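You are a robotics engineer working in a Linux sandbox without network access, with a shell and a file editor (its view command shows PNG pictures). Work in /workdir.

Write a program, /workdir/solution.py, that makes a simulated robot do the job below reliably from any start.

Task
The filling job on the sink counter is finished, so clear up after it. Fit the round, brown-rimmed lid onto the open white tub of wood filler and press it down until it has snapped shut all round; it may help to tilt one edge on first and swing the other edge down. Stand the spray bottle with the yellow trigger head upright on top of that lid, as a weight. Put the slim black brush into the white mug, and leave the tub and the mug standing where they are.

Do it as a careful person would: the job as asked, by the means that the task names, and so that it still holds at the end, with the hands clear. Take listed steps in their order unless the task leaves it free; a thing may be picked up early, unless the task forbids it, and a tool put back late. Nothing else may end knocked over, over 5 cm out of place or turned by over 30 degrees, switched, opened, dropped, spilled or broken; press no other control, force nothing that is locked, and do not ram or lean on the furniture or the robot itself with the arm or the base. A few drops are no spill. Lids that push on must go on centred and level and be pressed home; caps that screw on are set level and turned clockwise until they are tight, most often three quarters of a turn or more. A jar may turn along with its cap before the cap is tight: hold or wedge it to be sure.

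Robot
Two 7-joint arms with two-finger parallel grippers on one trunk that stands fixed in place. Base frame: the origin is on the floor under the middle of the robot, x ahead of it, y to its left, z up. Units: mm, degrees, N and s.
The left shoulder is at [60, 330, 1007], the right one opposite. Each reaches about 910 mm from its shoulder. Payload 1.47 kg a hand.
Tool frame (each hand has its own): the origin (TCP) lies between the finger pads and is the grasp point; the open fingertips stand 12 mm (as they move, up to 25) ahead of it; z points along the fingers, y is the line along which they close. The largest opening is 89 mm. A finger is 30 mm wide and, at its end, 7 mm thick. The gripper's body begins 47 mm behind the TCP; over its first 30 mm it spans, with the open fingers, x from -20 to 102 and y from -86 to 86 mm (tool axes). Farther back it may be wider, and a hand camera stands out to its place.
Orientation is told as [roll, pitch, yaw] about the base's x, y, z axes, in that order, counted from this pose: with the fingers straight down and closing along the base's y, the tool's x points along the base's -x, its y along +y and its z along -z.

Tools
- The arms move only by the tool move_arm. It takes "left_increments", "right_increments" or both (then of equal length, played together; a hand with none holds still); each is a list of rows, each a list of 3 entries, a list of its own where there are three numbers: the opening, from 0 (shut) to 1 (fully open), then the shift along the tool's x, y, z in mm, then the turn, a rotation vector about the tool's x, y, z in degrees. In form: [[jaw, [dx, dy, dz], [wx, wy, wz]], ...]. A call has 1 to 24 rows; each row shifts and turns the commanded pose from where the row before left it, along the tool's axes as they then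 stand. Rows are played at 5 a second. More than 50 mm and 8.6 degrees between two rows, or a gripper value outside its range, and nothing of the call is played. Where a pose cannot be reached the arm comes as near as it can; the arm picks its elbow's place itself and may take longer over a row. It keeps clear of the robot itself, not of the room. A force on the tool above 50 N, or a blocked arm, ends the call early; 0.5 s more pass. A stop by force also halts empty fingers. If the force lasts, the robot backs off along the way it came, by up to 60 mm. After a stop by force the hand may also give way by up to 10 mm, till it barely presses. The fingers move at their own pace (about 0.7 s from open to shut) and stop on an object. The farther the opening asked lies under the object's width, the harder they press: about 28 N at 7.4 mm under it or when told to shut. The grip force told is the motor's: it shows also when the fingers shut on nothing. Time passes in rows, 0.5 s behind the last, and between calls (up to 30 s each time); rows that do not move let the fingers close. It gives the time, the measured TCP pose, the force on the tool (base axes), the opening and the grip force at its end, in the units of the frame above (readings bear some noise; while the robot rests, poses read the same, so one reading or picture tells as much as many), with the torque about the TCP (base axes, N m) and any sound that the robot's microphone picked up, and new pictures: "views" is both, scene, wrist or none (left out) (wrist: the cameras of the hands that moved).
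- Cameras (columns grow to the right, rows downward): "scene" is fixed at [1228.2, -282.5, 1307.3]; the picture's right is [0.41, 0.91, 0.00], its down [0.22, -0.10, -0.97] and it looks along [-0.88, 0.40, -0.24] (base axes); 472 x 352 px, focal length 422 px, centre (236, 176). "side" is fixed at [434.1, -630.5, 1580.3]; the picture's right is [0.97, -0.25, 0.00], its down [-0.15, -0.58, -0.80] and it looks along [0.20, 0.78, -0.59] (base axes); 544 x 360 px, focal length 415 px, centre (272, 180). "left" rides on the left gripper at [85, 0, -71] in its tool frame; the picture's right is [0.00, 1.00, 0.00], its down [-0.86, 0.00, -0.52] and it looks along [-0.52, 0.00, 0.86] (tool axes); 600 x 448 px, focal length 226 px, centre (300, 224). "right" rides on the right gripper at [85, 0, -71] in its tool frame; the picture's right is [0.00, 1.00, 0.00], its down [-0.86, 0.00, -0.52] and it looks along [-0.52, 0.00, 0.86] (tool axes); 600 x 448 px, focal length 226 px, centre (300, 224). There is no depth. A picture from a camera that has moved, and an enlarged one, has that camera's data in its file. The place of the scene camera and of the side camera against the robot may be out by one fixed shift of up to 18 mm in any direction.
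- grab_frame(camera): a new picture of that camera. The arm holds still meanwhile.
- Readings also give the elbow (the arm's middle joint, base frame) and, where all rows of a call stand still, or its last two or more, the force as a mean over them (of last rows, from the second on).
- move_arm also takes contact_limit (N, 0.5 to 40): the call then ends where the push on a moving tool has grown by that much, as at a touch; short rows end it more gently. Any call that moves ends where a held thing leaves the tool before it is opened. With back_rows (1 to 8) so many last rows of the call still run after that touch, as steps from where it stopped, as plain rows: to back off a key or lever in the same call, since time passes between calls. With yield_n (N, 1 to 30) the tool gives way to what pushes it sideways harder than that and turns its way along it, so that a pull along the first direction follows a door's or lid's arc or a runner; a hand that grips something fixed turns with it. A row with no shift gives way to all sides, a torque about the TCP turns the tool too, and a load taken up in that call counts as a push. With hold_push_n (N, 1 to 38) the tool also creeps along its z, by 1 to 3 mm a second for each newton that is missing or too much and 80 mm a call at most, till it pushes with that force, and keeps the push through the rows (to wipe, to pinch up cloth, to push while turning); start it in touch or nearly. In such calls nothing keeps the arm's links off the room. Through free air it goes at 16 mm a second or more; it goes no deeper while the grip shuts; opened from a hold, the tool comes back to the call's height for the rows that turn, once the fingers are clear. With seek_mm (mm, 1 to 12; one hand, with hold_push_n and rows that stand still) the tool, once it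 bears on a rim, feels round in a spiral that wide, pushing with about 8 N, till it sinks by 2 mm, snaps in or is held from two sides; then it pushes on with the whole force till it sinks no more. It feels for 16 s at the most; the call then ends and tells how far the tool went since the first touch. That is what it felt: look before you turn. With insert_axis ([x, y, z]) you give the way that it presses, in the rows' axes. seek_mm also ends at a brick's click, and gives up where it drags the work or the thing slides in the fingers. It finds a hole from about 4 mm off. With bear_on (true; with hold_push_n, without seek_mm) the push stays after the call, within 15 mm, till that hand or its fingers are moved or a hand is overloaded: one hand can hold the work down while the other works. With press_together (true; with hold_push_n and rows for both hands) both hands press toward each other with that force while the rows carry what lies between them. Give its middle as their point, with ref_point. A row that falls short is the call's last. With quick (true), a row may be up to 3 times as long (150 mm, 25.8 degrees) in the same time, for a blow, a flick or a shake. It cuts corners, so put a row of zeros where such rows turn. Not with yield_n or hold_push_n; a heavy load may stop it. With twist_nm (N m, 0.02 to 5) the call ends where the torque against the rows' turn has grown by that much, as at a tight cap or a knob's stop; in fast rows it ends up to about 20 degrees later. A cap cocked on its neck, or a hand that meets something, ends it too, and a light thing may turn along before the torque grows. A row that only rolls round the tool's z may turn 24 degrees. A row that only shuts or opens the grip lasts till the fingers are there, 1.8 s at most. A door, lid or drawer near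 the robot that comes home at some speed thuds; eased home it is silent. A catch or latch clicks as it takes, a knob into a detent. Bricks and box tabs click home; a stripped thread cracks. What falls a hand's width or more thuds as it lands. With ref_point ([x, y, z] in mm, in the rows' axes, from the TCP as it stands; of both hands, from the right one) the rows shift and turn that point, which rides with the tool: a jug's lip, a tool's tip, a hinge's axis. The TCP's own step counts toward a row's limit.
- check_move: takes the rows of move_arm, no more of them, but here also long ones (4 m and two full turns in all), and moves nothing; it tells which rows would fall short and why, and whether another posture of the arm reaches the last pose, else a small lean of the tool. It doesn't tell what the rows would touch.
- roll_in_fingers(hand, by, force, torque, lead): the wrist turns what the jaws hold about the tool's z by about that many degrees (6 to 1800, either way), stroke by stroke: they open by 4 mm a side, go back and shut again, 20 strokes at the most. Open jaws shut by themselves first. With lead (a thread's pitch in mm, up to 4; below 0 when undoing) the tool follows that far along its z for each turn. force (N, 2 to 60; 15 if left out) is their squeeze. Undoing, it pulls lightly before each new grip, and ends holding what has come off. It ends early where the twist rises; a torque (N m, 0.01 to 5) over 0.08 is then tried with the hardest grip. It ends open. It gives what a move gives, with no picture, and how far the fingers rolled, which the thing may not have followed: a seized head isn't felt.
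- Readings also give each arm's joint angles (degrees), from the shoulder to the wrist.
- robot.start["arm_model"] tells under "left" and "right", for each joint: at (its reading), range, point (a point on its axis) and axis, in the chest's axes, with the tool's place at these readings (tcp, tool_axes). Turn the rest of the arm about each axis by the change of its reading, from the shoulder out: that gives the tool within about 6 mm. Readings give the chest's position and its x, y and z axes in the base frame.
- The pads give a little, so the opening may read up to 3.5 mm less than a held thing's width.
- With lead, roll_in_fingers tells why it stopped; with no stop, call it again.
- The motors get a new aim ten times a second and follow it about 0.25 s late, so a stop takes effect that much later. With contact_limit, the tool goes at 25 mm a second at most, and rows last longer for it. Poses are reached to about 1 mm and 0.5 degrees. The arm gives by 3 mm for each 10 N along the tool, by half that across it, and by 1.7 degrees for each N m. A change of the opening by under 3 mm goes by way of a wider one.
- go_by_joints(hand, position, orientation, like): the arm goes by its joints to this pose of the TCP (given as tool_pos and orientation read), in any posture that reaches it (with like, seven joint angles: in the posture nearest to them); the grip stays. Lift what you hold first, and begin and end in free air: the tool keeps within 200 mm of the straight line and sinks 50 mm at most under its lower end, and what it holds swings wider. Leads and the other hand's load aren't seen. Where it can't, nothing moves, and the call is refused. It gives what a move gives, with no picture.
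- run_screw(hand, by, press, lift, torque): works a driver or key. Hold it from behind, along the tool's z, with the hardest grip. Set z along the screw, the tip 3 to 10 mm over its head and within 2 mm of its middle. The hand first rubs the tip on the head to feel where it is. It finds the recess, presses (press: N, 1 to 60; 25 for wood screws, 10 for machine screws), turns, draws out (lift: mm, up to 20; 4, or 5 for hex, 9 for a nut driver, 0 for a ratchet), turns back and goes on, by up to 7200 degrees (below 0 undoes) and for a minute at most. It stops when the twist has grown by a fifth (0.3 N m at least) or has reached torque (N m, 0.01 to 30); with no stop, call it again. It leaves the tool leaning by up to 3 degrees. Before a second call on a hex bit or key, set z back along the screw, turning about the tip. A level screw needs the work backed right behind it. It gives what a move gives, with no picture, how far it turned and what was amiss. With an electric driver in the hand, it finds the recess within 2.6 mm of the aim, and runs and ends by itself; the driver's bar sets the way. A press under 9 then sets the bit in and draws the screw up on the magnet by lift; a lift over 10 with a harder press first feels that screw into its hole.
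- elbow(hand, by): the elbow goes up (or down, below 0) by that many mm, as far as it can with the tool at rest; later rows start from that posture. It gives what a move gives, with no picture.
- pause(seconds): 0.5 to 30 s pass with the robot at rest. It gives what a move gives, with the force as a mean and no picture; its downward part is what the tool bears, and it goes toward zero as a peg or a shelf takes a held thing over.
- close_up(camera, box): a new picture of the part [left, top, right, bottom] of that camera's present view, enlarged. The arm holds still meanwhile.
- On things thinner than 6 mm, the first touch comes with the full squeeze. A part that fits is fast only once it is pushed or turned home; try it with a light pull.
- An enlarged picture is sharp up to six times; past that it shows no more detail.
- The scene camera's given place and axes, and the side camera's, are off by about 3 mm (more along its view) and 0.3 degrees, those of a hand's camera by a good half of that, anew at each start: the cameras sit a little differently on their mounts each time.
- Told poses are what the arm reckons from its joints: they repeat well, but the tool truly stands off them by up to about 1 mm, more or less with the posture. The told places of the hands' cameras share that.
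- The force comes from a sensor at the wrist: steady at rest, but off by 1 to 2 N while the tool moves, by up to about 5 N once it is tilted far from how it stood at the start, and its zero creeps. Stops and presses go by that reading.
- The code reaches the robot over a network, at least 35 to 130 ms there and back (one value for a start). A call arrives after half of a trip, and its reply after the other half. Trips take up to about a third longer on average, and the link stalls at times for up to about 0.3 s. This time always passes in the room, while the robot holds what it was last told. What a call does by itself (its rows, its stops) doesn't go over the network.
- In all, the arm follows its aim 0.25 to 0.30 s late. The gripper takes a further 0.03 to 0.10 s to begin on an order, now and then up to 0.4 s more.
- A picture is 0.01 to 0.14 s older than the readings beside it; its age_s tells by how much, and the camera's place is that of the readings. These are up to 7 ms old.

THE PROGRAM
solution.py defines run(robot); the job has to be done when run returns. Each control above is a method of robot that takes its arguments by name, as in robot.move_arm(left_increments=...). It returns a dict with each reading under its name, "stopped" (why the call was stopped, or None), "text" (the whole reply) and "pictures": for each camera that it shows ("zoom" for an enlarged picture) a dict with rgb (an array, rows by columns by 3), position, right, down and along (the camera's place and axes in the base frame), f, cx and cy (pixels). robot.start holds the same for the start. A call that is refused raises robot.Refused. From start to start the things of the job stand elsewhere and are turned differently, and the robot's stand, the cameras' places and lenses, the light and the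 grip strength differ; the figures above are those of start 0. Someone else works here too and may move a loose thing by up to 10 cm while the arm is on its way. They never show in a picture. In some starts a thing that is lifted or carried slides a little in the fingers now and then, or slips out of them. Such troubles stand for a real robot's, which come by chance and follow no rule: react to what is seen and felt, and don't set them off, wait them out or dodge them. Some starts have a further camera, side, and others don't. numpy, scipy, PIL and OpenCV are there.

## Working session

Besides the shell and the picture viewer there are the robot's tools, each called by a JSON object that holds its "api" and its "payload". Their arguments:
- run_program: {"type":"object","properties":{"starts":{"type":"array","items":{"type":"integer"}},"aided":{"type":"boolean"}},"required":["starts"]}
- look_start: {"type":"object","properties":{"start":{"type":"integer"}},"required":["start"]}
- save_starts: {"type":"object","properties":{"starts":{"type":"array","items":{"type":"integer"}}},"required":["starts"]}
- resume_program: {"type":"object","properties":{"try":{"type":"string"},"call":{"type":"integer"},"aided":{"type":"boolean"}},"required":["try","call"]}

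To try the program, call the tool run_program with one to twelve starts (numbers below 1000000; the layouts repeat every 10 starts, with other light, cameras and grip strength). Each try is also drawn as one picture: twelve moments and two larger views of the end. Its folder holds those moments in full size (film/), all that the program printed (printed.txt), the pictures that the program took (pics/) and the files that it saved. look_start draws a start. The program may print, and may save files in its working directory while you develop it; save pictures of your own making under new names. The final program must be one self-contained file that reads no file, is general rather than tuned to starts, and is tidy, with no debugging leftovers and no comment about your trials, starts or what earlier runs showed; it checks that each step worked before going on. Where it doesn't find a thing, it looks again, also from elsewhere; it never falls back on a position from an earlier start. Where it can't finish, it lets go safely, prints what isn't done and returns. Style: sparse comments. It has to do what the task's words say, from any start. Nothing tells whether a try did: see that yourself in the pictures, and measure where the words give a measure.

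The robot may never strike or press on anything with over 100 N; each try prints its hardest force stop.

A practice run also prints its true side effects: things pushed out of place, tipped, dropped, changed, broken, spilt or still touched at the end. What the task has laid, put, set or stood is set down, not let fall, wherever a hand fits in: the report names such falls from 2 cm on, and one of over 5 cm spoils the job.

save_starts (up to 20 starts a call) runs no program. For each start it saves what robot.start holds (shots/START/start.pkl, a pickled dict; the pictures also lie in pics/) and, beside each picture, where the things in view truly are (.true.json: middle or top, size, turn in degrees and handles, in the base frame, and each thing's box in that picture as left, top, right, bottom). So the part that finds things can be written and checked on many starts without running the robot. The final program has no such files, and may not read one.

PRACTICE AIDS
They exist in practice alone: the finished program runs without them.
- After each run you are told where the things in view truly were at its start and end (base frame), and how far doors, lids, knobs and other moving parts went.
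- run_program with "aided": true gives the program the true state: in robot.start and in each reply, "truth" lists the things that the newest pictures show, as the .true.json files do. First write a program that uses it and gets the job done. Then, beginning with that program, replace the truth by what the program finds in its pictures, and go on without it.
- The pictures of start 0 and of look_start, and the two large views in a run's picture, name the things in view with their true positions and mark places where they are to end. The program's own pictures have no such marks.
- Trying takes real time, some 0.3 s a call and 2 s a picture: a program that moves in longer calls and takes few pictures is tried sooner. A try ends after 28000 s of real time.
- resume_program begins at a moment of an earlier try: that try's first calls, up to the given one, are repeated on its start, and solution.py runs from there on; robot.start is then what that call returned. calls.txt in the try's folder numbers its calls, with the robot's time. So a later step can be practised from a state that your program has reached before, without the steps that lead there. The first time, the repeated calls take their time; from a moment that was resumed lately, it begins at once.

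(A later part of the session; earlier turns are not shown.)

```bash
cd /workdir; cat runs/073_start134/printed.txt | head -80; cat src/d_motion.py
```

```text
487s #367 the lid has not snapped shut
end 774s 661 calls


# ---------------------------------------------------------------- motion

class Stop:
    """A pose on a way, with the opening, the load and the things it may touch on the way to it."""

    def __init__(self, pos, rot, opening, touch=(), load=None):
        self.pose, self.opening, self.touch, self.load = (pos, rot), opening, tuple(touch), load


class Load:
    """A held thing, as points in the tool frame."""

    def __init__(self, name, points, pose):
        self.name, self.points = name, (points - pose[0]) @ pose[1]


class Way:
    """One way to do a step: its stops, a cost, and whatever the step wants to keep with it."""

    elbow_out = False  # whether the elbow should leave the middle to the other arm

    def __init__(self, arm, stops, cost=0.0, **notes):
        self.arm, self.stops, self.cost, self.posture = arm, stops, cost, None
        self.__dict__.update(notes)


class Arm:
    def __init__(self, robot, room, hand):
        self.robot, self.room, self.hand = robot, room, hand
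        self.chain = Chain(robot.start, hand)
        self.other = self.load = self.held_width = None
        self.random = np.random.default_rng(0)
        self.read(robot.start)
        self.aim, self.asked = (self.pos, self.rot), min(self.opening, MAX_OPENING)

    def read(self, reply):
        self.reply = reply
        for sound in re.findall(r"\b(snap|pop)\b", reply["text"].partition("heard:")[2].partition("\n")[0]):
            self.room.sound = sound
        self.pos = np.array(reply[self.hand + "_tool_pos"], float)
        self.rot = Rotation.from_euler("xyz", reply[self.hand + "_orientation"], degrees=True).as_matrix() @ TOOL_DOWN
        self.force = np.array(reply[self.hand + "_ft_force"], float)
        self.moment = np.array(reply[self.hand + "_moment"], float) * 1000
        self.opening = reply[self.hand + "_opening"]
        self.posture = np.radians(reply[self.hand + "_joint angles"])
        return reply

    # Clearance

    def bulk(self):
        """Balls that cover this arm, its hand and its load as they stand."""
        centres = self.chain.balls(self.posture[None])[0][0]
        housing = centres[:2] + self.chain.forward(self.posture[None])[3][0, 1] * 60
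        extra = np.array([[0, 0, -115], [0, 0, -65], [0, 0, 0], [92, 0, -78]])
        radii = [50, 45, 70, 60 + 0.35 * self.opening, 28 + 0.4 * self.opening, 32]
        if self.load:
            extra = np.vstack([extra, self.load.points[::3]])
            radii += [20] * len(self.load.points[::3])
        return np.vstack([centres, housing, self.pos + extra @ self.rot.T]), np.concatenate([Chain.RADII, radii])

    def solids(self):
        """Convex sets of points that cover the arm and its hand."""
        ball = unit(box_points((-1, -1, -1), (1, 1, 1), 1))
        balls = [centre + ball * radius for centre, radius in zip(self.chain.balls(self.posture[None])[0][0], Chain.RADII)]
        links = [np.vstack(balls[i:i + 2]) for i in (0, 1, 2, 3, 4, 5, 6, 8, 9)]
        return links + [self.pos + part @ self.rot.T for part in hand_solids(self.opening)]

    def other_distance(self, points):
        centres, radii = self.other.bulk()
        flat = points.reshape(-1, 3)
        squares = (flat ** 2).sum(1)[:, None] - 2 * flat @ centres.T + (centres ** 2).sum(1)
        return (np.sqrt(np.maximum(squares, 0)) - radii).min(1).reshape(points.shape[:-1]) - 10

    def hand_clearance(self, pos, rot, opening, touch=(), load=None):
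        held = (load.name,) if load else ()
        body, fingers = hand_points(round(opening))
        parts = [(body, held), (fingers, touch + held)] + ([(load.points, touch + held)] if load else [])
        least = np.full(len(pos), np.inf)
        for points, skip in parts:
            placed = pos[:, None] + points @ rot.transpose(0, 2, 1)
            least = np.minimum(least, self.room.distance(placed, skip).min(1))
            least = np.minimum(least, self.other_distance(placed[:, ::3]).min(1))
        return least

    def link_clearance(self, q, load=None):
        centres, tcp, tool = self.chain.balls(q)
        outer, radii = centres[:, 3:], Chain.RADII[3:]
        skip = (load.name,) if load else ()
        least = (np.minimum(self.room.distance(outer, skip), self.other_distance(outer)) - radii).min(1)
        hand = tcp[:, None] + np.array([[0, 0, -250], [0, 0, -100], [0, 0, -10], [92, 0, -78]]) @ tool.transpose(0, 2, 1)
        gaps = np.linalg.norm(hand[:, :, None] - centres[:, None, :4], axis=3) - Chain.RADII[:4]
        least = np.minimum(least, (gaps - np.array([60, 70, 50, 35])[:, None]).min((1, 2)))
        fold = np.linalg.norm(hand[:, 1:, None] - centres[:, None, 4:6], axis=3) - Chain.RADII[4:6]
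        return np.minimum(least, (fold - np.array([62, 50, 35])[:, None]).min((1, 2)))

    def clearance(self, q):
        """Room around the whole arm as it is now equipped, in these postures."""
        tcp, tool = self.chain.forward(q)[:2]
        return np.minimum(self.link_clearance(q, self.load) + 15,
                          self.hand_clearance(tcp, tool, max(self.asked, self.opening), (), self.load))

    # Planning

    def trace(self, stops):
        """The poses along the stops, and the hand's least clearance on them."""
        poses, least = [], np.inf
        for before, stop in zip([None] + stops, stops):
            part = between(before.pose, stop.pose, 30, 10) if before else [stop.pose]
            pos, rot = (np.array(column) for column in zip(*part))
            least = min(least, self.hand_clearance(pos, rot, stop.opening, stop.touch, stop.load).min())
            poses += part
        return poses, least

    def rate(self, ways, from_here):
        """Give each way its best first posture and a worth; -inf where the arm cannot follow it."""
        seeds = self.posture[None] if from_here else np.vstack([self.posture, self.chain.seeds(self.random, 11)])
        owner = np.repeat(np.arange(len(ways)), len(seeds))
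        longest = max(len(way.poses) for way in ways)
        padded = [way.poses + way.poses[-1:] * (longest - len(way.poses)) for way in ways]
        pos = np.array([[pose[0] for pose in poses] for poses in padded])
        rot = np.array([[pose[1] for pose in poses] for poses in padded])
        q, fine = self.chain.solve(np.tile(seeds, (len(ways), 1)), pos[owner, 0], rot[owner, 0], 30)
        first, room, slack = q, np.full(len(q), 40.0), np.full(len(q), 25.0)
        held = next((stop.load for stop in ways[0].stops if stop.load), None)
        for i in range(longest):
            q, first, owner, room, slack = (a[fine] for a in (q, first, owner, room, slack))
            if not len(q):
                break
            before = q
            q, fine = self.chain.solve(q, pos[owner, i], rot[owner, i], 5)
            room, slack = np.minimum(room, self.link_clearance(q, held)), np.minimum(slack, self.chain.slack(q))
            fine &= (room > 0) & (slack > 2) & (np.abs(q - before).max(1) < 0.6)
        for way in ways:
            way.worth = -np.inf
        for i in np.nonzero(fine[:len(q)])[0]:
            way = ways[owner[i]]
            worth = way.merit + 0.5 * room[i] + 0.8 * slack[i] - 1.5 * length(first[i] - self.posture)
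            if way.elbow_out:
                worth -= 0.08 * max(0, abs(self.chain.shoulder[1]) + 60 - abs(self.chain.forward(first[i:i + 1])[2][0, 3, 1]))
            if worth > way.worth:
                way.worth, way.posture = worth, first[i]

    def route(self, goal):
        """Postures to pass on a free way to the goal, or None."""
        start = self.posture
        near = np.minimum(self.clearance(np.array([start, goal])) - 3, 30)

        def free(path):
            q = np.vstack([np.linspace(a, b, math.ceil(np.abs(b - a).max() / 0.06) + 1) for a, b in zip(path, path[1:])])
            need = np.minimum(near[0] + 40 * np.abs(q - start).max(1), near[1] + 40 * np.abs(q - goal).max(1))
            need = np.minimum(need, 30)
            return all((self.clearance(q[part]) >= need[part]).all() for part in (slice(None, None, 6), slice(None)))

        def backed(q):
            tcp, tool = self.chain.forward(np.tile(q, (24, 1)))[:2]
            shift = self.random.uniform(0, 1, (24, 3)) * [160, 220, 150]
            home = unit(at(self.chain.shoulder - tcp[0], 0))
            tcp = tcp - tool[:, :, 2] * shift[:, :1] + UP * shift[:, 1:2] + home * shift[:, 2:]
            moved, fine = self.chain.solve(np.tile(q, (24, 1)), tcp, tool, 12)
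            return [p for p in moved[fine] if free([q, p])] + [q]

        if free([start, goal]):
            return [goal]
        outs, ins = backed(start), backed(goal)
        for spread in (0.0, 0.3, 0.6, 1.0):
            paths = []
            for _ in range(60):
                a, b = outs[self.random.integers(len(outs))], ins[self.random.integers(len(ins))]
                via = np.clip((a + b) / 2 + self.random.normal(0, spread, 7), self.chain.low + 0.1, self.chain.high - 0.1)
                paths.append([start, a, via, b, goal] if spread else [start, a, b, goal])
            for path in sorted(paths, key=lambda path: np.linalg.norm(np.diff(path, axis=0), axis=1).sum()):
                if free(path):
                    return path[1:]
        return None

    # Acting

    def hops(self, path):
        """Postures along the path, so close that the robot goes straight between them; it does not if a link sinks far."""
        for a, b in zip([self.posture] + path, path):
            tcp, _, joints, _ = self.chain.forward(np.linspace(a, b, 13))
            sinking = np.minimum(np.diff(tcp[:, 2]), 0)[:, None] - np.diff(joints[:, 3:, 2], axis=0)
            yield from np.linspace(a, b, math.ceil(max(np.abs(b - a).max() / 0.9, 12 * sinking.max() / 48)) + 1)[1:]

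    def hop(self, posture):
        """Go straight to a posture nearby; tells whether the links have come where they should."""
        tcp, tool = self.chain.forward(np.linspace(self.posture, posture, 8)[1:])[:2]
        try:
            reply = self.read(self.robot.go_by_joints(hand=self.hand, position=tcp[-1].tolist(),
                                                      orientation=orientation(tool[-1]), like=np.degrees(posture).tolist()))
        except self.robot.Refused:
            self.move(*zip(tcp, tool))  # rows may come nearer to the other arm
        else:
            self.aim = (tcp[-1], tool[-1])
            self.check_hold()
            if reply["stopped"] or length(self.pos - tcp[-1]) > 5:
                self.aim = (self.pos, self.rot)
                raise Failed(f"the {self.hand} arm was stopped on its way")
        return np.ptp(self.chain.balls(np.array([self.posture, posture]))[0], axis=0).max() < 40

    def travel(self, goal, pose):
        """Go to the pose in the posture goal, planning anew if the arm strays; tells whether a free way leads there."""
        path = self.route(goal)
        if not path:
            return False
        for attempt in itertools.count():
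            kept = all(self.hop(posture) for posture in self.hops(path))
            if kept or length(self.pos - pose[0]) < 5 and np.abs(self.posture - goal).max() < 0.7:
                break
            path = attempt < 2 and self.route(goal)
            if not path:
                raise Failed(f"the {self.hand} arm strays from its way")
        if length(self.aim[0] - pose[0]) > 0.7 or angle_between(self.aim[1], pose[1]) > 0.3:
            self.move(pose)
        return True

    def play(self, poses, step, degrees, **options):
        """Send the hand along the poses; tells whether it went all the way."""
        way = []
        for pose in poses:
            way += between(way[-1] if way else self.aim, pose, step, degrees)
        for i in range(0, len(way), 24):
            part = [self.aim] + way[i:i + 24]
            rows = [[self.asked / MAX_OPENING, (a[1].T @ (b[0] - a[0])).tolist(),
                     Rotation.from_matrix(a[1].T @ b[1]).as_rotvec(degrees=True).tolist()] for a, b in zip(part, part[1:])]
            reply = self.read(self.robot.move_arm(**{self.hand + "_increments": rows}, **options))
            self.check_hold()
            if reply["stopped"] or "out of reach" in reply["text"] or length(self.pos - part[-1][0]) > 40:
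                self.aim = (self.pos, self.rot)
                return False
            self.aim = part[-1]
        return True

    def move(self, *poses, step=30, degrees=7):
        if not self.play(poses, step, degrees):
            raise Failed(f"the {self.hand} hand did not get there ({self.reply['stopped'] or 'out of reach'})")

    def shift(self, by, step=30):
        self.move((self.aim[0] + by, self.aim[1]), step=step)

    def feel(self, by, limit=2.0, step=1.5):
        """Shift until something is met; tells whether it was."""
        start, rot = self.aim
        if self.play([(start + by, rot)], step, 5, contact_limit=limit):
            return False
        if not self.reply["stopped"]:
            raise Failed(f"the {self.hand} hand is at the end of its reach")
        self.aim = (start + unit(by) * (unit(by) @ (self.pos - start)), rot)
        return True

    def grip(self, opening):
        self.asked = float(opening)
        self.play([self.aim], 1, 1)
        return self.opening

    def take(self, load, least, most, put_back):
        """Shut the fingers on a thing of about this width; put_back() is to undo that after a mishap."""
        before, tare = self.asked, self.weigh()
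        if not least < self.grip(0) < most:
            self.grip(before)
            self.shift(-self.aim[1][:, 2] * 45, step=10)
            raise Failed(f"the fingers did not close on the {load.name}")
        load.put_back, load.tare = put_back, tare
        self.load, self.held_width = load, self.opening

    def check_hold(self):
        if self.load and self.opening < self.held_width * 0.4:
            name, self.load, self.aim = self.load.name, None, (self.pos, self.rot)
            self.play([(self.pos + UP * 25 - self.rot[:, 2] * 25, self.rot)], 12, 5)
            raise Failed(f"the {name} slipped out of the fingers")

    def release(self, opening):
        self.load = None
        self.grip(opening)

    def weigh(self):
        """The steady force and moment on the tool, in its own axes."""
        self.read(self.robot.pause(seconds=0.6))
        self.check_hold()
        return np.array([self.force, self.moment]) @ self.rot


def best_ways(ways, need=6.0, from_here=False, enough=6):
    """The ways that are free and within reach, best first; the poorer ones are left out once there are enough."""
    for way in ways:
        way.poses, clearance = way.arm.trace(way.stops)
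        cost = way.cost + way.arm.room.variety * way.arm.random.random()
        way.merit = min(clearance, 25) * 1.5 - cost if clearance >= need else -np.inf
    ways = sorted((way for way in ways if way.merit > -np.inf), key=lambda way: -way.merit)
    good = []
    for i in range(0, len(ways), 60):
        for arm in {way.arm.hand: way.arm for way in ways[i:i + 60]}.values():
            arm.rate([way for way in ways[i:i + 60] if way.arm is arm], from_here)
        good += [way for way in ways[i:i + 60] if way.worth > -np.inf]
        if len(good) >= enough and max(way.worth for way in good) > ways[i:i + 60][-1].merit + 28:
            break
    return sorted(good, key=lambda way: -way.worth)


def begin(ways, what, need=6.0, least=-np.inf):
    """Take the best way that can be got to, and go to its first stop."""
    for way in [way for way in best_ways(ways, need)[:8] if way.worth > least]:
        arm, first = way.arm, way.stops[0]
        if not arm.load and first.opening < arm.asked - 1:
            arm.grip(first.opening)
        if arm.travel(way.posture, first.pose):
            if not arm.load and first.opening > arm.asked + 1:
                arm.grip(first.opening)
            return way
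    raise Failed(f"no free way to {what}")
```

```bash
cd /workdir; sed -n 1,400p runs/073_start134/log.txt | cut -c1-260 | grep -n "" | sed -n 20,140p
```

```text
20:  112s #75 L13 lid 16 [ 334.5 -403.4  944.9] moved 0 merit 2.44 sc97/100 ri74/81 le93/97 si87/87 err [-0.5  0.6 -0.4] 0.1s
21:  117s #81 L14 lid 16 [ 334.6 -403.5  944.9] moved 0 merit 2.05 sc81/83 ri68/75 le79/83 si69/69 err [-0.4  0.5 -0.4] 0.1s
22:  121s #88 L15 lid 16 [ 335.8 -389.3  944.9] moved 1 merit 2.47 sc97/100 ri73/81 le100/100 si86/87 err [-0.2  0.7 -0.4] 0.1s
23:  147s #105 L16 lid 16 [ 336.5 -390.8  944.9] moved 2 merit 2.11 sc97/100 ri47/100 le83/87 si98/100 err [ 0.5 -0.8 -0.4] 0.1s
24:  150s #110 L17 lid 16 [ 334.8 -392.   944.9] moved 3 merit 1.77 sc83/85 ri54/100 le48/55 si90/91 err [-1.2 -2.  -0.4] 0.1s
25:  158s #118 L18 held_lid True [  -1.6   -1.7   63.2    8.9  418.4 -568.2] sc38/77,86/100 ri46/60,66/66 le0/0,80/90 si83/83,85/100 rel err [-0.1 -0.1 -0.4] true rel [  0.   0. 199.] tilt 9
26:  160s #123 L19 held_lid True [  -1.3   -1.8   63.     8.6  418.5 -568.6] sc37/77,86/100 ri48/64,88/96 le0/0,48/54 si81/81,67/100 rel err [0.  0.8 0.1] true rel [  0.  -1. 135.] tilt 9
27:  170s #131 L20 held_lid True [  -1.4   -2.1   63.1    4.   418.7 -568.7] sc48/77,69/100 ri52/60,67/81 le0/0,38/44 si70/81,51/88 rel err [ 0.2 -0.2 -0.4] true rel [  0.  -3. 106.] tilt 8
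28:  188s #144 L21 lid 16 [ 420.5 -569.8 1027.4] moved 2 merit 0.90 ri27/87 le78/100 si62/74 err [ 0.5 -0.8 -1.9] 0.2s
29:    heard 150  snap
30:>> 206s #156 rim [95.6 95.3 95.3 95.5]
31:>> 236s #177 pressed [94.9 95.  94.6 94.5 94.9] snap
32:  238s #182 L22 lid 16 [ 419.8 -568.4 1027.4] moved 1 merit 1.24 sc0/6 ri53/87 le84/100 si65/74 err [-0.2  0.6 -1.9] 0.1s
33:>> 257s #194 rim [95.5 95.3 95.2 95.5]
34:>> 286s #215 pressed [94.9 95.  94.7 94.4 94.9] snap
35:  288s #220 L23 lid 16 [ 419.8 -568.  1027.4] moved 0 merit 1.24 sc0/14 ri52/87 le87/100 si65/74 err [-0.2  0.  -1.9] 0.1s
36:>> 307s #232 rim [95.5 95.3 95.  95.4]
37:>> 337s #253 pressed [94.9 95.1 94.5 94.4 94.8] snap
38:  338s #258 L24 lid 16 [ 421.3 -569.9 1027.4] moved 2 merit 0.97 sc2/33 ri36/87 le79/100 si64/74 err [ 1.3 -1.9 -1.9] 0.2s
39:>> 357s #270 rim [95.6 95.2 95.1 95.6]
40:>> 387s #291 pressed [94.6 95.  94.8 94.5 94.9] snap
41:  388s #296 L25 lid 16 [ 420.5 -568.4 1027.4] moved 2 merit 1.20 sc5/48 ri54/88 le84/100 si64/74 err [-0.5 -0.4 -1.9] 0.1s
42:>> 407s #308 rim [95.6 95.1 95.1 95.5]
43:>> 437s #329 pressed [94.8 95.2 94.6 94.7 94.7] snap
44:  438s #334 L26 lid 16 [ 421.9 -569.9 1027.4] moved 2 merit 0.98 sc9/61 ri33/87 le83/100 si64/72 err [ 0.9 -1.9 -1.9] 0.2s
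45:>> 457s #346 rim [95.7 95.1 95.  95.6]
46:>> 487s #367 pressed [94.7 94.8 94.4 94.5 95.1] snap
47:>> 487s #367 the lid has not snapped shut
48:  491s #373 L27 tub 16 [ 422.6 -570.   944.9] moved 1 merit 0.61 sc40/52 ri22/35 le42/56 si14/48 err [ 1.6 -1.  -0.1] 0.2s
49:  491s #377 L28 mug 16 [ 560.7 -509.3  944.9] moved 2 merit 2.11 sc76/80 ri83/100 le97/100 si67/100 err [ 0.7 -0.3 -0.1] 0.1s
50:  491s #381 L29 bottle 16 [ 614.4 -319.4  944.9] moved 2 merit 0.99 sc1/9 ri19/19 le66/100 si79/100 err [-0.6  0.6 -0.1] 0.2s
51:  491s #385 L30 lid 16 [ 421.  -567.3 1027.4] moved 3 merit 1.89 sc58/81 ri83/100 le85/100 si70/81 err [-0.   0.7 -1.9] 0.1s
52:  496s #390 L31 lid 16 [ 420.7 -567.8 1027.4] moved 1 merit 1.25 ri50/87 le86/100 si64/74 err [-0.3  0.2 -1.9] 0.1s
53:>> 515s #402 rim [95.6 95.1 95.2 95.5]
54:>> 545s #423 pressed [94.8 95.  94.6 94.6 95. ] snap
55:  546s #428 L32 lid 16 [ 420.9 -568.  1027.4] moved 0 merit 1.15 sc0/9 ri50/87 le80/100 si63/74 err [-0.1  0.  -1.9] 0.1s
56:>> 565s #440 rim [95.5 95.2 95.3 95.5]
57:>> 595s #461 pressed [94.8 95.3 94.6 94.7 95. ] snap
58:  597s #466 L33 lid 16 [ 422.4 -569.8 1027.4] moved 2 merit 0.93 sc0/22 ri34/87 le76/100 si63/74 err [ 1.4 -1.8 -1.9] 0.3s
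59:>> 616s #478 rim [95.5 95.2 95.  95.3]
60:>> 645s #499 pressed [94.7 94.9 94.4 94.4 94.9] snap
61:  650s #506 L34 lid 16 [ 421.6 -567.6 1027.4] moved 2 merit 1.54 sc14/49 ri79/100 le87/100 si71/80 err [-0.4  0.4 -1.9] 0.2s
62:  650s #510 L35 bottle 16 [ 614.9 -319.   944.9] moved 1 merit 1.68 sc67/92 ri39/52 le73/100 si91/100 err [-0.1  1.  -0.1] 0.2s
63:  650s #513 L36 mug 16 None None  0.0s
64:  650s #517 L37 mug 130 [ 591.2 -417.2  944.9] moved 97 merit 1.30 sc0/0 ri86/100 le80/84 si48/100 err [ 0.2  0.8 -0.1] 0.3s
65:  650s #520 L38 mug 16 [ 591.1 -417.1  944.9] moved 0 merit 1.26 ri85/100 le80/85 si45/100 err [ 0.1  0.9 -0.1] 0.1s
66:  671s #535 L39 bottle 16 [ 613.1 -321.2  944.9] moved 3 merit 1.68 sc60/79 ri76/100 le67/100 si77/100 err [-1.9 -1.2 -0.1] 0.4s
67:  674s #541 L40 bottle 16 [ 613.8 -321.2  944.9] moved 1 merit 1.81 sc47/66 ri79/100 le72/100 si90/100 err [-1.2 -1.2 -0.1] 0.2s
68:  676s #546 L41 bottle 16 [ 613.8 -321.   944.9] moved 1 merit 1.72 sc45/60 ri72/100 le70/98 si90/100 err [-1.2 -1.  -0.1] 0.4s
69:  679s #551 L42 bottle 16 [ 614.6 -320.9  944.9] moved 1 merit 1.47 sc35/45 ri49/77 le70/96 si85/94 err [-0.4 -0.9 -0.1] 0.4s
70:>> 688s #556 swing [-5.4 -5.6  0. ] True 48.5
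71:>> 690s #558 swing [-11.7  -6.7   0. ] True 48.5
72:>> 693s #560 swing [-0.4 -1.8  0. ] True 48.5
73:>> 696s #562 swing [-7.5 -4.8  0. ] True 48.5
74:>> 698s #564 swing [-0.8 -3.4  0. ] True 48.5
75:>> 701s #566 swing [-2.7 -3.1  0. ] True 48.5
76:  701s #568 L43 lid 16 [ 419.2 -566.7 1027.4] moved 3 merit 1.00 le88/100 si66/81 err [-2.8  1.3 -1.9] 0.1s
77:>> 710s #572 lowered 18.99982553263817 [ 0.9 -0.9  2.3] 48.5
78:  711s #576 L44 lid 16 [ 418.6 -565.6 1027.4] moved 4 merit 0.63 ri0/0 le69/100 si48/81 err [-3.4  2.4 -1.9] 0.3s
79:>> 711s #576 down [-0.4 -0.7 11. ]
80:  726s #589 L45 lid 16 [ 421.8 -567.  1027.4] moved 1 merit 0.81 sc16/40 ri38/61 le56/66 si33/44 err [-0.2  1.  -1.9] 0.3s
81:  726s #593 L46 bottle 16 [ 421.6 -568.4 1036.9] moved 1 merit 0.99 sc21/77 ri70/92 le54/100 si63/100 err [-0.4  0.6 -2.1] 0.2s
82:  726s #596 L47 mug 16 [ 591.8 -417.9  944.9] moved 1 merit 1.49 ri90/100 le97/100 si51/100 err [ 0.8  0.1 -0.1] 0.2s
83:  handle -80 -90.0
84:  726s #602 L49 brush 16 [ 431.9 -375.6  949.6] moved 2 merit 1.46 ri86/100 le86/100 si63/100 err [-0.1  3.1 -0.4] yaw 0 0.7s
85:  737s #609 L50 brush 16 [ 430.9 -376.4  949.6] moved 1 merit 2.12 sc88/100 ri84/86 le84/100 si71/100 err [-1.1  2.4 -0.4] yaw 0 0.4s
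86:  739s #614 L51 brush 16 [ 430.9 -376.7  949.6] moved 0 merit 1.95 sc87/100 ri71/81 le86/93 si55/77 err [-1.1  2.  -0.4] yaw 0 0.5s
87:  744s #621 L52 brush 16 [ 430.7 -376.4  949.6] moved 0 merit 1.71 sc68/81 ri67/77 le81/100 si51/70 err [-1.3  2.4 -0.4] yaw 0 0.5s
88:>> 744s #621 brush (1, 136, 0, 0, 1) right [-0.  -0.5  0.8]
89:  754s #629 L53 held_brush 2.82 -3 [ 1.4  4.4 -0.8]
90:  754s #632 L54 mug 16 [ 588.6 -418.7  944.9] moved 3 merit 1.50 sc92/100 le97/100 si50/100 err [-2.4 -0.7 -0.1] 0.1s
91:>> 762s #635 in mug True [ 1.9 -2.3 -0.2] 8.7
92:  762s #639 L55 mug 16 [ 590.5 -418.2  944.9] moved 2 merit 1.21 sc86/100 ri47/74 le58/62 si19/70 err [-0.5 -0.2 -0.1] 0.2s
93:  774s #650 L56 mug 16 [ 591.4 -418.2  944.9] moved 3 merit 1.30 ri84/100 le90/100 si45/100 err [ 0.4  0.8 -0.1] 0.1s
94:  774s #653 L57 brush_in_mug True 1.00 0.56
95:  774s #657 L58 lid 16 [ 421.9 -568.4 1027.4] moved 1 merit 0.74 sc11/53 ri39/61 le55/64 si32/45 err [-0.1 -0.4 -1.9] 0.2s
96:  774s #661 L59 bottle 16 [ 421.7 -568.9 1036.9] moved 0 merit 1.24 sc40/90 ri77/100 le55/100 si67/100 err [-0.3  0.1 -2.1] 0.3s
97:>> 774s #661 Done: shutting the tub.
98:>> 774s #661 Done: standing the bottle on the lid.
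99:>> 774s #661 Done: putting the brush into the mug.
```

```bash
cd /workdir; sed -n 120,200p runs/073_start134/calls.txt | cut -c1-250; cat devlog.py; cat src/b_room.py
```

```text
120 160.5 s close_up
121 160.6 s close_up
122 160.6 s close_up
123 160.7 s close_up
124 162.5 s move_arm
125 165.2 s move_arm
126 167.2 s move_arm
127 169.8 s move_arm
128 169.8 s close_up
129 169.9 s close_up
130 169.9 s close_up
131 170.0 s close_up
132 173.4 s move_arm
133 174.2 s move_arm
134 175.1 s move_arm
135 178.1 s move_arm
136 179.2 s move_arm
137 181.0 s move_arm
138 182.6 s go_by_joints
139 184.3 s go_by_joints
140 185.9 s go_by_joints
141 187.5 s go_by_joints
142 187.6 s close_up
143 187.6 s close_up
144 187.7 s close_up
145 189.3 s move_arm
146 192.2 s move_arm
147 193.0 s move_arm
148 194.6 s move_arm
149 197.5 s move_arm
150 198.3 s move_arm
151 199.9 s move_arm
152 201.4 s move_arm
153 202.2 s move_arm
154 203.8 s move_arm
155 205.3 s move_arm
156 206.1 s move_arm
157 207.5 s move_arm
158 209.3 s move_arm
159 210.5 s move_arm
160 211.8 s move_arm
161 213.0 s move_arm
162 214.8 s move_arm
163 216.0 s move_arm
164 217.4 s move_arm
165 218.9 s move_arm
166 220.7 s move_arm
167 221.9 s move_arm
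168 223.3 s move_arm
169 224.9 s move_arm
170 226.7 s move_arm
171 227.8 s move_arm
172 229.2 s move_arm
173 230.9 s move_arm
174 232.7 s move_arm
175 233.9 s move_arm
176 235.2 s move_arm
177 236.2 s move_arm
178 237.9 s go_by_joints
179 237.9 s close_up
180 238.0 s close_up
181 238.1 s close_up
182 238.1 s close_up
183 239.7 s move_arm
184 242.6 s move_arm
185 243.3 s move_arm
186 244.9 s move_arm
187 247.9 s move_arm
188 248.7 s move_arm
189 250.3 s move_arm
190 252.0 s move_arm
191 252.8 s move_arm
192 254.3 s move_arm
193 255.8 s move_arm
194 256.6 s move_arm
195 258.0 s move_arm
196 259.8 s move_arm
197 261.0 s move_arm
198 262.3 s move_arm
199 263.5 s move_arm
200 265.3 s move_arm
"""Development wrapper: logs what the real eyes find against the truth (aided) and dumps the looks."""
import sys,os,pickle,time
sys.path.insert(0,'/workdir')
import lib
from devworld import *
LOG=open('log.txt','w')
def log(*a): print(*a,file=LOG,flush=True)
class Spy:
    def __init__(s,robot): s._r=robot; s.start=robot.start; s.Refused=robot.Refused; s.T={}; s.fresh={}; s.clock=0; s.n=0; s.pics=[]; s.take(robot.start)
    def take(s,rep):
        t={t['name']:t for t in rep.get('truth') or []}; s.T.update(t); s.fresh.update(t); s.clock=rep.get('clock',s.clock)
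    def __getattr__(s,k):
        f=getattr(s._r,k)
        def g(**kw):
            rep=f(**kw); s.take(rep); s.n+=1
            if k in('close_up','grab_frame'): s.pics.append((kw['camera'],dict(list(rep['pictures'].values())[0])))
            heard=rep['text'].partition('heard:')[2].split('\n')[0]
            if heard: log('    heard',s.n,heard)
            if rep.get('stopped') and 'contact_limit' not in kw: log('    STOP',s.n,rep['stopped'])
            return rep
        return g
def foot(t,name):
    r=Room(); set_truth(r,{NAMES[name]:t}); p=r.things[name]
    if name=='lid': p[2]=t['centre'][2]-4.7
    return p
class LogEyes(Eyes):
    k=0
    def look(self,points,skip):
        self.robot.pics=[]; views=Eyes.look(self,points,skip); self.k+=1
        pics={c:{**p,'rgb':cv2.imencode('.jpg',p['rgb'],[1,93])[1]} for c,p in self.robot.pics}
        state={h:dict(pos=a.pos,rot=a.rot,opening=a.opening,posture=a.posture,load=a.load and (a.load.name,a.load.points)) for h,a in self.arms.items()}
        pickle.dump(dict(label=(skip+('handle',))[0],pics=pics,truth=dict(self.robot.fresh),arms=state,things=dict(self.room.things),axis=self.room.brush_axis,offsets=dict(self.offsets),counter=(self.room.counter.corner,self.room.counter.degrees)),open('look_%03d.pkl'%self.k,'wb'))
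        return views
    def spot(self,name,views,middle,reach):
        t0=time.process_time(); s=Eyes.spot(self,name,views,middle,reach); t=self.robot.fresh.get(NAMES[name]); self.robot.fresh={}
        err=''
        if s and s.low_side is not None: log('    askew',s.x)
        if s and t:
            e=s.foot-foot(t,name); err='err %s%s'%(e,' BAD' if length(e)>7 and s.merit>LIKELY else '')+(' yaw %.0f'%((s.degrees-t['yaw']+180)%360-180) if name=='brush' else '')+(' tilt %d'%t['tilt'] if t['tilt']>1 else '')
        log('  %.0fs #%d L%d'%(self.robot.clock,self.robot.n,self.k),name,reach,s and '%s moved %.0f merit %.2f'%(s.foot,length((s.foot-middle)[:2]),s.merit),s and ' '.join('%s%d/%d'%(v.camera[:2],q[1]*100,q[0]*100) for v,q in zip(views,s.shares)),err,'%.1fs'%(time.process_time()-t0))
        return s
    def survey(self):
        self.log={}; ok=Eyes.survey(self)
        for k,s in self.log.items():
            t=self.robot.T.get(NAMES[k]); log('survey',k,s and (s.foot,round(s.merit,2),t and s.foot-foot(t,k)))
        log('offsets',self.offsets); return ok
    def place_counter(self):
        Eyes.place_counter(self); log('counter',self.room.counter.corner,round(self.room.counter.degrees,1))
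    def held_lid(self,arm):
        self.robot.fresh={}
        try: r=Eyes.held_lid(self,arm)
        except Failed as e: r=e
        x,sh,vs,parts,_=self.log; T=self.robot.fresh; err='tilt %s'%T.get('lid',{}).get('tilt')
        if len(x)>4 and 'lid' in T and NAMES['tub'] in T:
            (o,(p,R)),_=parts(x); tub=foot(T[NAMES['tub']],'tub'); err='rel err %s true rel %s tilt %d'%((p+R[:,2]*LID_H/2-at(x[4:],self.room.counter.top))-(T['lid']['centre']-tub),T['lid']['centre']-tub,T['lid']['tilt'])
        log('  %.0fs #%d L%d'%(self.robot.clock,self.robot.n,self.k),'held_lid',r,x,' '.join(v.camera[:2]+','.join('%d/%d'%tuple(u[::-1]*100) for u in q) for v,q in zip(vs,sh)),err)
        if isinstance(r,Failed): raise r
        return r
    def held_brush(self,arm):
        self.robot.fresh={}; r=Eyes.held_brush(self,arm); t=self.robot.fresh.get(NAMES['brush'])
        log('  %.0fs #%d L%d'%(self.robot.clock,self.robot.n,self.k),'held_brush %.2f %d'%self.log,t and (t['centre']-arm.pos)@arm.rot-arm.load.points[3]); return r
    def find_handle(self):
        Eyes.find_handle(self); log('  handle',self.room.handle is not None and round(azimuth(self.room.handle)),self.robot.T.get(NAMES['mug'],{}).get('yaw'))
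    def brush_in_mug(self):
        r=Eyes.brush_in_mug(self); log('  %.0fs #%d L%d'%(self.robot.clock,self.robot.n,self.k),'brush_in_mug',r,'%.2f %.2f'%self.log); return r
def dev_run(robot):
    spy=Spy(robot); lib.Eyes=LogEyes
    share=float(open('/workdir/noside.txt').read())
    if int(robot.start['pictures']['scene']['rgb'].sum())%100<share*100:
        spy.start={**robot.start,'pictures':{k:v for k,v in robot.start['pictures'].items() if k!='side'}}; print('NO SIDE'); log('>> NO SIDE')
    def both(*a):
        log('>> %.0fs #%d'%(spy.clock,spy.n),*a)
        if not (a and isinstance(a[0],str) and a[0] in ('rim','pressed','swing','down','lowered','brush','in mug') or str(a[0]).startswith('Done')): print('%.0fs #%d'%(spy.clock,spy.n),*a)
    lib.print=both
    pickle.dump({k:v for k,v in robot.start.items() if k!='pictures'},open('start.pkl','wb'))
    lib.run(spy); print('end %.0fs'%spy.clock,spy.n,'calls')


class Counter:
    """The sink counter; u runs along the wall and v towards it, from the corner of the slanting front edge."""

    EDGE = heading(125.2)
    INWARD = heading(35.2)
    EDGE_LENGTH, LEFT_END, SINK_U, SINK_V, WALL_V = 615.0, -355.0, 85.0, 33.0, 578.0

    def __init__(self, corner, degrees):
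        self.corner, self.degrees = np.array(corner, float), degrees
        self.top = self.corner[2]
        self.axes = turn(UP, degrees)
        self.edge, self.inward = self.axes @ self.EDGE, self.axes @ self.INWARD

    def local(self, points):
        return (points - self.corner) @ self.axes

    def inset(self, points):
        """How far inside the front edge."""
        return (points - self.corner) @ self.inward

    def margin(self, points):
        """How far inside the outline of the flat top."""
        u, v, _ = np.moveaxis(self.local(points), -1, 0)
        return np.min([self.inset(points), v, u - self.LEFT_END, self.seam_distance(points)], 0)

    def seam_distance(self, points):
        """How far from the wall and from the sink's rim."""
        u, v, _ = np.moveaxis(self.local(points), -1, 0)
        return np.minimum(self.SINK_U - u, self.WALL_V - v)

    def top_distance(self, points):
        u, v, h = np.moveaxis(self.local(points), -1, 0)
        outside = np.max([-self.inset(points) - 6 * (h < -4), -v - 6, self.LEFT_END - u], 0)
        return np.minimum(corner_distance(outside, h), corner_distance(np.maximum(self.SINK_U - u, -v), h - 9))

    def wall_distance(self, points):
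        u, v, h = np.moveaxis(self.local(points), -1, 0)
        jamb = corner_distance(u - self.LEFT_END - 20, self.WALL_V - 35 - v)
        tap = corner_distance(np.maximum(270 - u, 320 - v), h - 170)
        return np.min([self.WALL_V - v, jamb, tap], 0)


def corner_distance(a, b):
    """Signed distance from the region where both a and b are negative."""
    return np.hypot(np.maximum(a, 0), np.maximum(b, 0)) + np.minimum(np.maximum(a, b), 0)


class Room:
    """The counter and the things on it, each by the middle of its foot."""

    SHAPES = {"lid": [(LID_R, 0, LID_H)], "tub": [(TUB_R, 0, TUB_H)], "mug": [(MUG_R, 0, MUG_H)],
              "bottle": [(BOTTLE_R, 0, 150), (28, 150, 222), (42, 222, BOTTLE_H)]}

    def __init__(self):
        self.counter = None
        self.things, self.cameras = {}, []
        self.brush_axis = self.handle = None  # the ways that the brush's head and the mug's handle point
        self.trigger = np.zeros(3)  # and the bottle's trigger
        self.upturned = False  # whether the lid lies on its face
        self.low_side = None  # where it hangs over, if it lies askew on the tub
        self.sound = None  # what was last heard of the lid: a snap as it shuts, a pop as it comes off
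        self.variety = 0  # how much worse than the best a way may be, once the same mishap has come again

    def set_top(self, top):
        """Put the counter, and the things with it, at this height."""
        rise = UP * (top - self.counter.top)
        self.counter.corner, self.counter.top = self.counter.corner + rise, top
        for name in self.things:
            self.things[name] = self.things[name] + rise

    def solids(self, skip):
        """Convex sets of points that cover the standing things."""
        return [np.vstack([ring(foot + UP * h, r) for h in heights]) for name, foot in self.things.items()
                if name not in skip for r, *heights in self.SHAPES.get(name, [])]

    def thing_distance(self, name, points):
        offset = points - self.things[name]
        if name == "brush":
            along = np.clip(offset @ self.brush_axis, -BRUSH_L / 2, BRUSH_L / 2)
            return np.linalg.norm(offset - along[..., None] * self.brush_axis, axis=-1) - 2 * BRUSH_R
        parts = [(offset, *shape) for shape in self.SHAPES[name]]
        if name == "mug":
            parts.append((offset, 76, 0, 72) if self.handle is None else (offset - self.handle * 56, 22, 0, 72))
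        return np.min([corner_distance(np.hypot(p[..., 0], p[..., 1]) - r, np.maximum(low - p[..., 2], p[..., 2] - high))
                       for p, r, low, high in parts], 0)

    def distance(self, points, skip=()):
        x, y, z = np.moveaxis(points, -1, 0)
        mast, base = np.hypot(x + 115, y) - 40, corner_distance(x - 170, z - 750)
        head = corner_distance(np.hypot(x + 85, np.maximum(np.abs(y) - 60, 0)) - 80, np.abs(z - 1545) - 70)
        found = [mast, base, head, corner_distance(np.hypot(x - 60, np.abs(y) - 330) - 65, z - 980)]
        if self.counter and "wall" not in skip:
            found.append(self.counter.wall_distance(points))
        if self.counter and "counter" not in skip:
            found.append(self.counter.top_distance(points))
        found += [self.thing_distance(name, points) for name in self.things if name not in skip]
        return np.min(found, 0)
```

```bash
cd /workdir; for r in runs/07[0-3]_*; do echo "== $r"; grep -E "heard|rim \[|pressed \[" $r/log.txt 2>/dev/null | cut -c1-100 | head -6; done | paste -sd' ' | sed 's/== /\n/g' | sed 's/  */ /g' | cut -c1-260
```

```text
runs/070_start93 
runs/070_start94 
runs/070_start95 
runs/070_start98 
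runs/071_start90 
runs/072_start120 >> 195s #130 rim [92.1 91.9 92.4 92.4] heard 133 snap >> 236s #161 pressed [90.6 90.7 90.6 90.6 90.8] snap 
runs/072_start121 >> 182s #148 rim [91.9 93.2 93.2 92.9] heard 151 snap >> 222s #179 pressed [90.7 90.5 90.5 90.6 90.5] snap 
runs/072_start122 >> 183s #151 rim [92.3 92.7 92.5 92.3] heard 154 snap >> 223s #182 pressed [91.1 91.3 91.3 91. 91.1] snap 
runs/072_start123 >> 186s #147 rim [93.7 97.4 93.3 92.9] >> 225s #187 rim [93.9 94. 93.2 94.3] heard 190 snap >> 262s #213 pressed [92.1 92.4 92.1 91.8 92.3] snap 
runs/072_start124 >> 231s #153 rim [93.9 93.5 93.7 93.8] heard 155 snap >> 263s #174 pressed [92.2 92. 91.9 92.1 92. ] snap 
runs/072_start125 >> 176s #144 rim [92.8 92.8 92.6 92.5] heard 147 snap >> 217s #175 pressed [91.4 91.4 91.3 91.4 91.2] snap 
runs/072_start126 >> 165s #125 rim [92.4 92.6 92.2 91.8] heard 128 snap >> 206s #156 pressed [91.1 91.1 91. 91.2 91. ] snap 
runs/072_start127 >> 201s #169 rim [92.4 92.3 92.6 92.7] heard 172 snap >> 244s #200 pressed [91. 90.9 90.8 90.9 91. ] snap 
runs/072_start128 >> 175s #148 rim [92.5 92.5 92.3 91.9] heard 150 snap >> 209s #173 pressed [91. 91. 91. 91.1 91.1] snap 
runs/072_start129 >> 164s #125 rim [92.4 96.4 97.1 92.3] >> 208s #159 rim [92.1 92.4 92.5 92.3] heard 162 snap >> 249s #190 pressed [90.6 90.7 90.6 90.5 90.5] snap 
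runs/073_start124 >> 227s #137 rim [93.7 93.7 94.1 93.9] heard 139 snap >> 259s #158 pressed [92.1 91.9 92.2 92.2 92. ] snap 
runs/073_start130 >> 185s #153 rim [92.1 92. 92.2 92.5] heard 156 snap >> 227s #184 pressed [90.4 90.5 90.7 90.6 90.8] snap 
runs/073_start131 >> 187s #148 rim [92.1 94.4 92.8 93. ] >> 222s #186 rim [92.2 91.8 92.2 92.5] heard 189 snap >> 264s #217 pressed [90.4 90.7 90.7 90.5 90.7] snap 
runs/073_start132 >> 196s #156 rim [92.8 93. 92.8 93. ] heard 159 snap >> 237s #186 pressed [91.9 91.7 91.8 91.9 91.9] snap 
runs/073_start133 >> 191s #147 rim [92.7 97.1 97.7 92.1] >> 226s #185 rim [92.9 93.4 92.2 92.3] heard 187 snap >> 258s #208 pressed [91.4 91.2 91.2 91.2 91.1] snap 
runs/073_start134 heard 150 snap >> 206s #156 rim [95.6 95.3 95.3 95.5] >> 236s #177 pressed [94.9 95. 94.6 94.5 94.9] snap >> 257s #194 rim [95.5 95.3 95.2 95.5] >> 286s #215 pressed [94.9 95. 94.7 94.4 94.9] snap >> 307s #232 rim [95.5 95.3 95. 95.4] 
runs/073_start135 >> 200s #132 rim [92.9 93. 92.5 92.4] heard 135 snap >> 242s #163 pressed [91.4 91.4 91.2 91.4 91.2] snap 
runs/073_start136 >> 188s #155 rim [92.5 92.7 92.4 91.9] heard 158 snap >> 228s #186 pressed [91.2 91.2 91.3 91.2 91.2] snap 
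runs/073_start137 >> 206s #153 rim [92.2 92. 92.3 92.6] heard 156 snap >> 248s #184 pressed [90.7 90.6 90.5 90.5 90.7] snap 
runs/073_start138 >> 181s #135 rim [92.7 92.6 92.2 92.2] heard 137 snap >> 215s #159 pressed [91.3 91.1 91.2 91.3 91.3] snap 
runs/073_start139 >> 178s #144 rim [92.8 96.5 92.9 92.9] >> 225s #189 rim [91.6 91.9 92.3 92.4] heard 192 snap >> 264s #220 pressed [90.5 90.4 90.4 90.4 90.5] snap 
runs/073_start54 >> 216s #132 rim [94. 93.9 93.7 94.2] heard 134 snap >> 246s #153 pressed [92.4 92.4 92.2 92.2 92.1] snap
```

```bash
cd /workdir; sed -n 1,40p src/a_geom.py; cat devres2.py; cat sol_dev.py; cat src/h_run.py
```

```text
"""Clear up the sink counter: lid onto the tub, spray bottle onto the lid, brush into the mug."""
import functools
import itertools
import math
import re

import cv2
import numpy as np
from scipy import ndimage, optimize
from scipy.spatial.transform import Rotation

HANDS = ("right", "left")
UP = np.array([0.0, 0.0, 1.0])
TOOL_DOWN = np.diag([-1.0, 1.0, -1.0])
CAMERA_PLACE = np.array([85.0, 0.0, -71.0])
CAMERA_AXES = np.array([[0.0, 1.0, 0.0], [-0.856, 0.0, -0.517], [-0.517, 0.0, 0.856]])

# Sizes in mm; a pair is a circle's radius and height.
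LID_R, LID_H, LABEL_R, LABEL_H = 57.6, 9.5, 42.3, 8.2
TUB_R, TUB_H = 55.0, 89.0
BAND, FILLER, LIP = ((49.0, 5.1), (49.0, 8.9)), (51.1, 59.4), (53.4, 89.4)
SHUT_H, SEATED_H = 92.0, 93.6  # the lid's top over the counter when snapped shut, and when it only sits on the tub
MUG_R, MUG_H, MUG_RIM, MUG_FOOT = 45.0, 80.0, (43.3, 78.0), (40.5, 2.1)
BOTTLE_R, BOTTLE_H, COLLAR = 42.0, 297.0, (16.3, 223.7, 242.0)
HEAD = ((11, 247), (-13, 247), (-26, 263), (-20, 278), (20, 295), (31, 295), (31, 283))
BRUSH_L, BRUSH_R, BRUSH_HEAD, BRISTLES = 145.0, 4.7, 38.0, 18.0
PROP = 8.5  # how much higher the brush's middle lies when it stands on its bristles
MAX_OPENING = 89.0


class Failed(Exception):
    """A step did not work out."""


class Lost(Failed):
    """A thing was not found from any place."""


# ---------------------------------------------------------------- geometry

from devlog import *
from devlog import log
import json
def resumed_job(robot,run,look):
    """A Job at a moment of a logged run."""
    S=pickle.load(open('/workdir/runs/%s/start.pkl'%run,'rb')); d=pickle.load(open('/workdir/runs/%s/look_%03d.pkl'%(run,look),'rb'))
    now=robot.pause(seconds=.5); pics={}
    for c in ('scene','side','right','left'):
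        try: pics[c]=robot.grab_frame(camera=c)['pictures'][c]
        except robot.Refused: pass
    robot.start.update({**S,**now,'pictures':pics})
    spy=Spy(robot); lib.Eyes=LogEyes
    def both(*a): log('>> %.0fs #%d'%(spy.clock,spy.n),*a); print('%.0fs #%d'%(spy.clock,spy.n),*a)
    lib.print=both
    job=lib.Job(spy); job.room.counter=Counter(*d['counter']); job.things.update(d['things']); job.room.brush_axis=d['axis']; job.eyes.offsets=dict(d['offsets']); job.top_felt=True
    pickle.dump(S,open('start.pkl','wb'))
    return job,spy,d
def show(job,names=('lid','tub')):
    r=job.eyes.robot; r.fresh={}; r.grab_frame(camera='scene')
    print([(n,r.T[NAMES[n]]['centre'],r.T[NAMES[n]]['tilt']) for n in names],[(a.pos,a.opening,a.force) for a in job.arms if a.load])
import sys
sys.path.insert(0,'/workdir')
from devlog import dev_run
def run(robot):
    dev_run(robot)


def run(robot):
    job = Job(robot)
    try:
        job.survey()
    except job.mishaps as trouble:
        print(f"Nothing is done: {trouble}.")
        return
    shut = job.persist(job.close_tub)
    weighted = shut and job.persist(job.stand_bottle)
    stowed = job.persist(job.stow_brush)
    weighted = weighted and job.persist(job.stand_bottle)  # only looks, if the bottle still stands there
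    shut = shut and job.room.sound != "pop"
    for done, what in ((shut, "shutting the tub"), (weighted, "standing the bottle on the lid"),
                       (stowed, "putting the brush into the mug")):
        print(f"{'Done' if done else 'Not done'}: {what}.")
```

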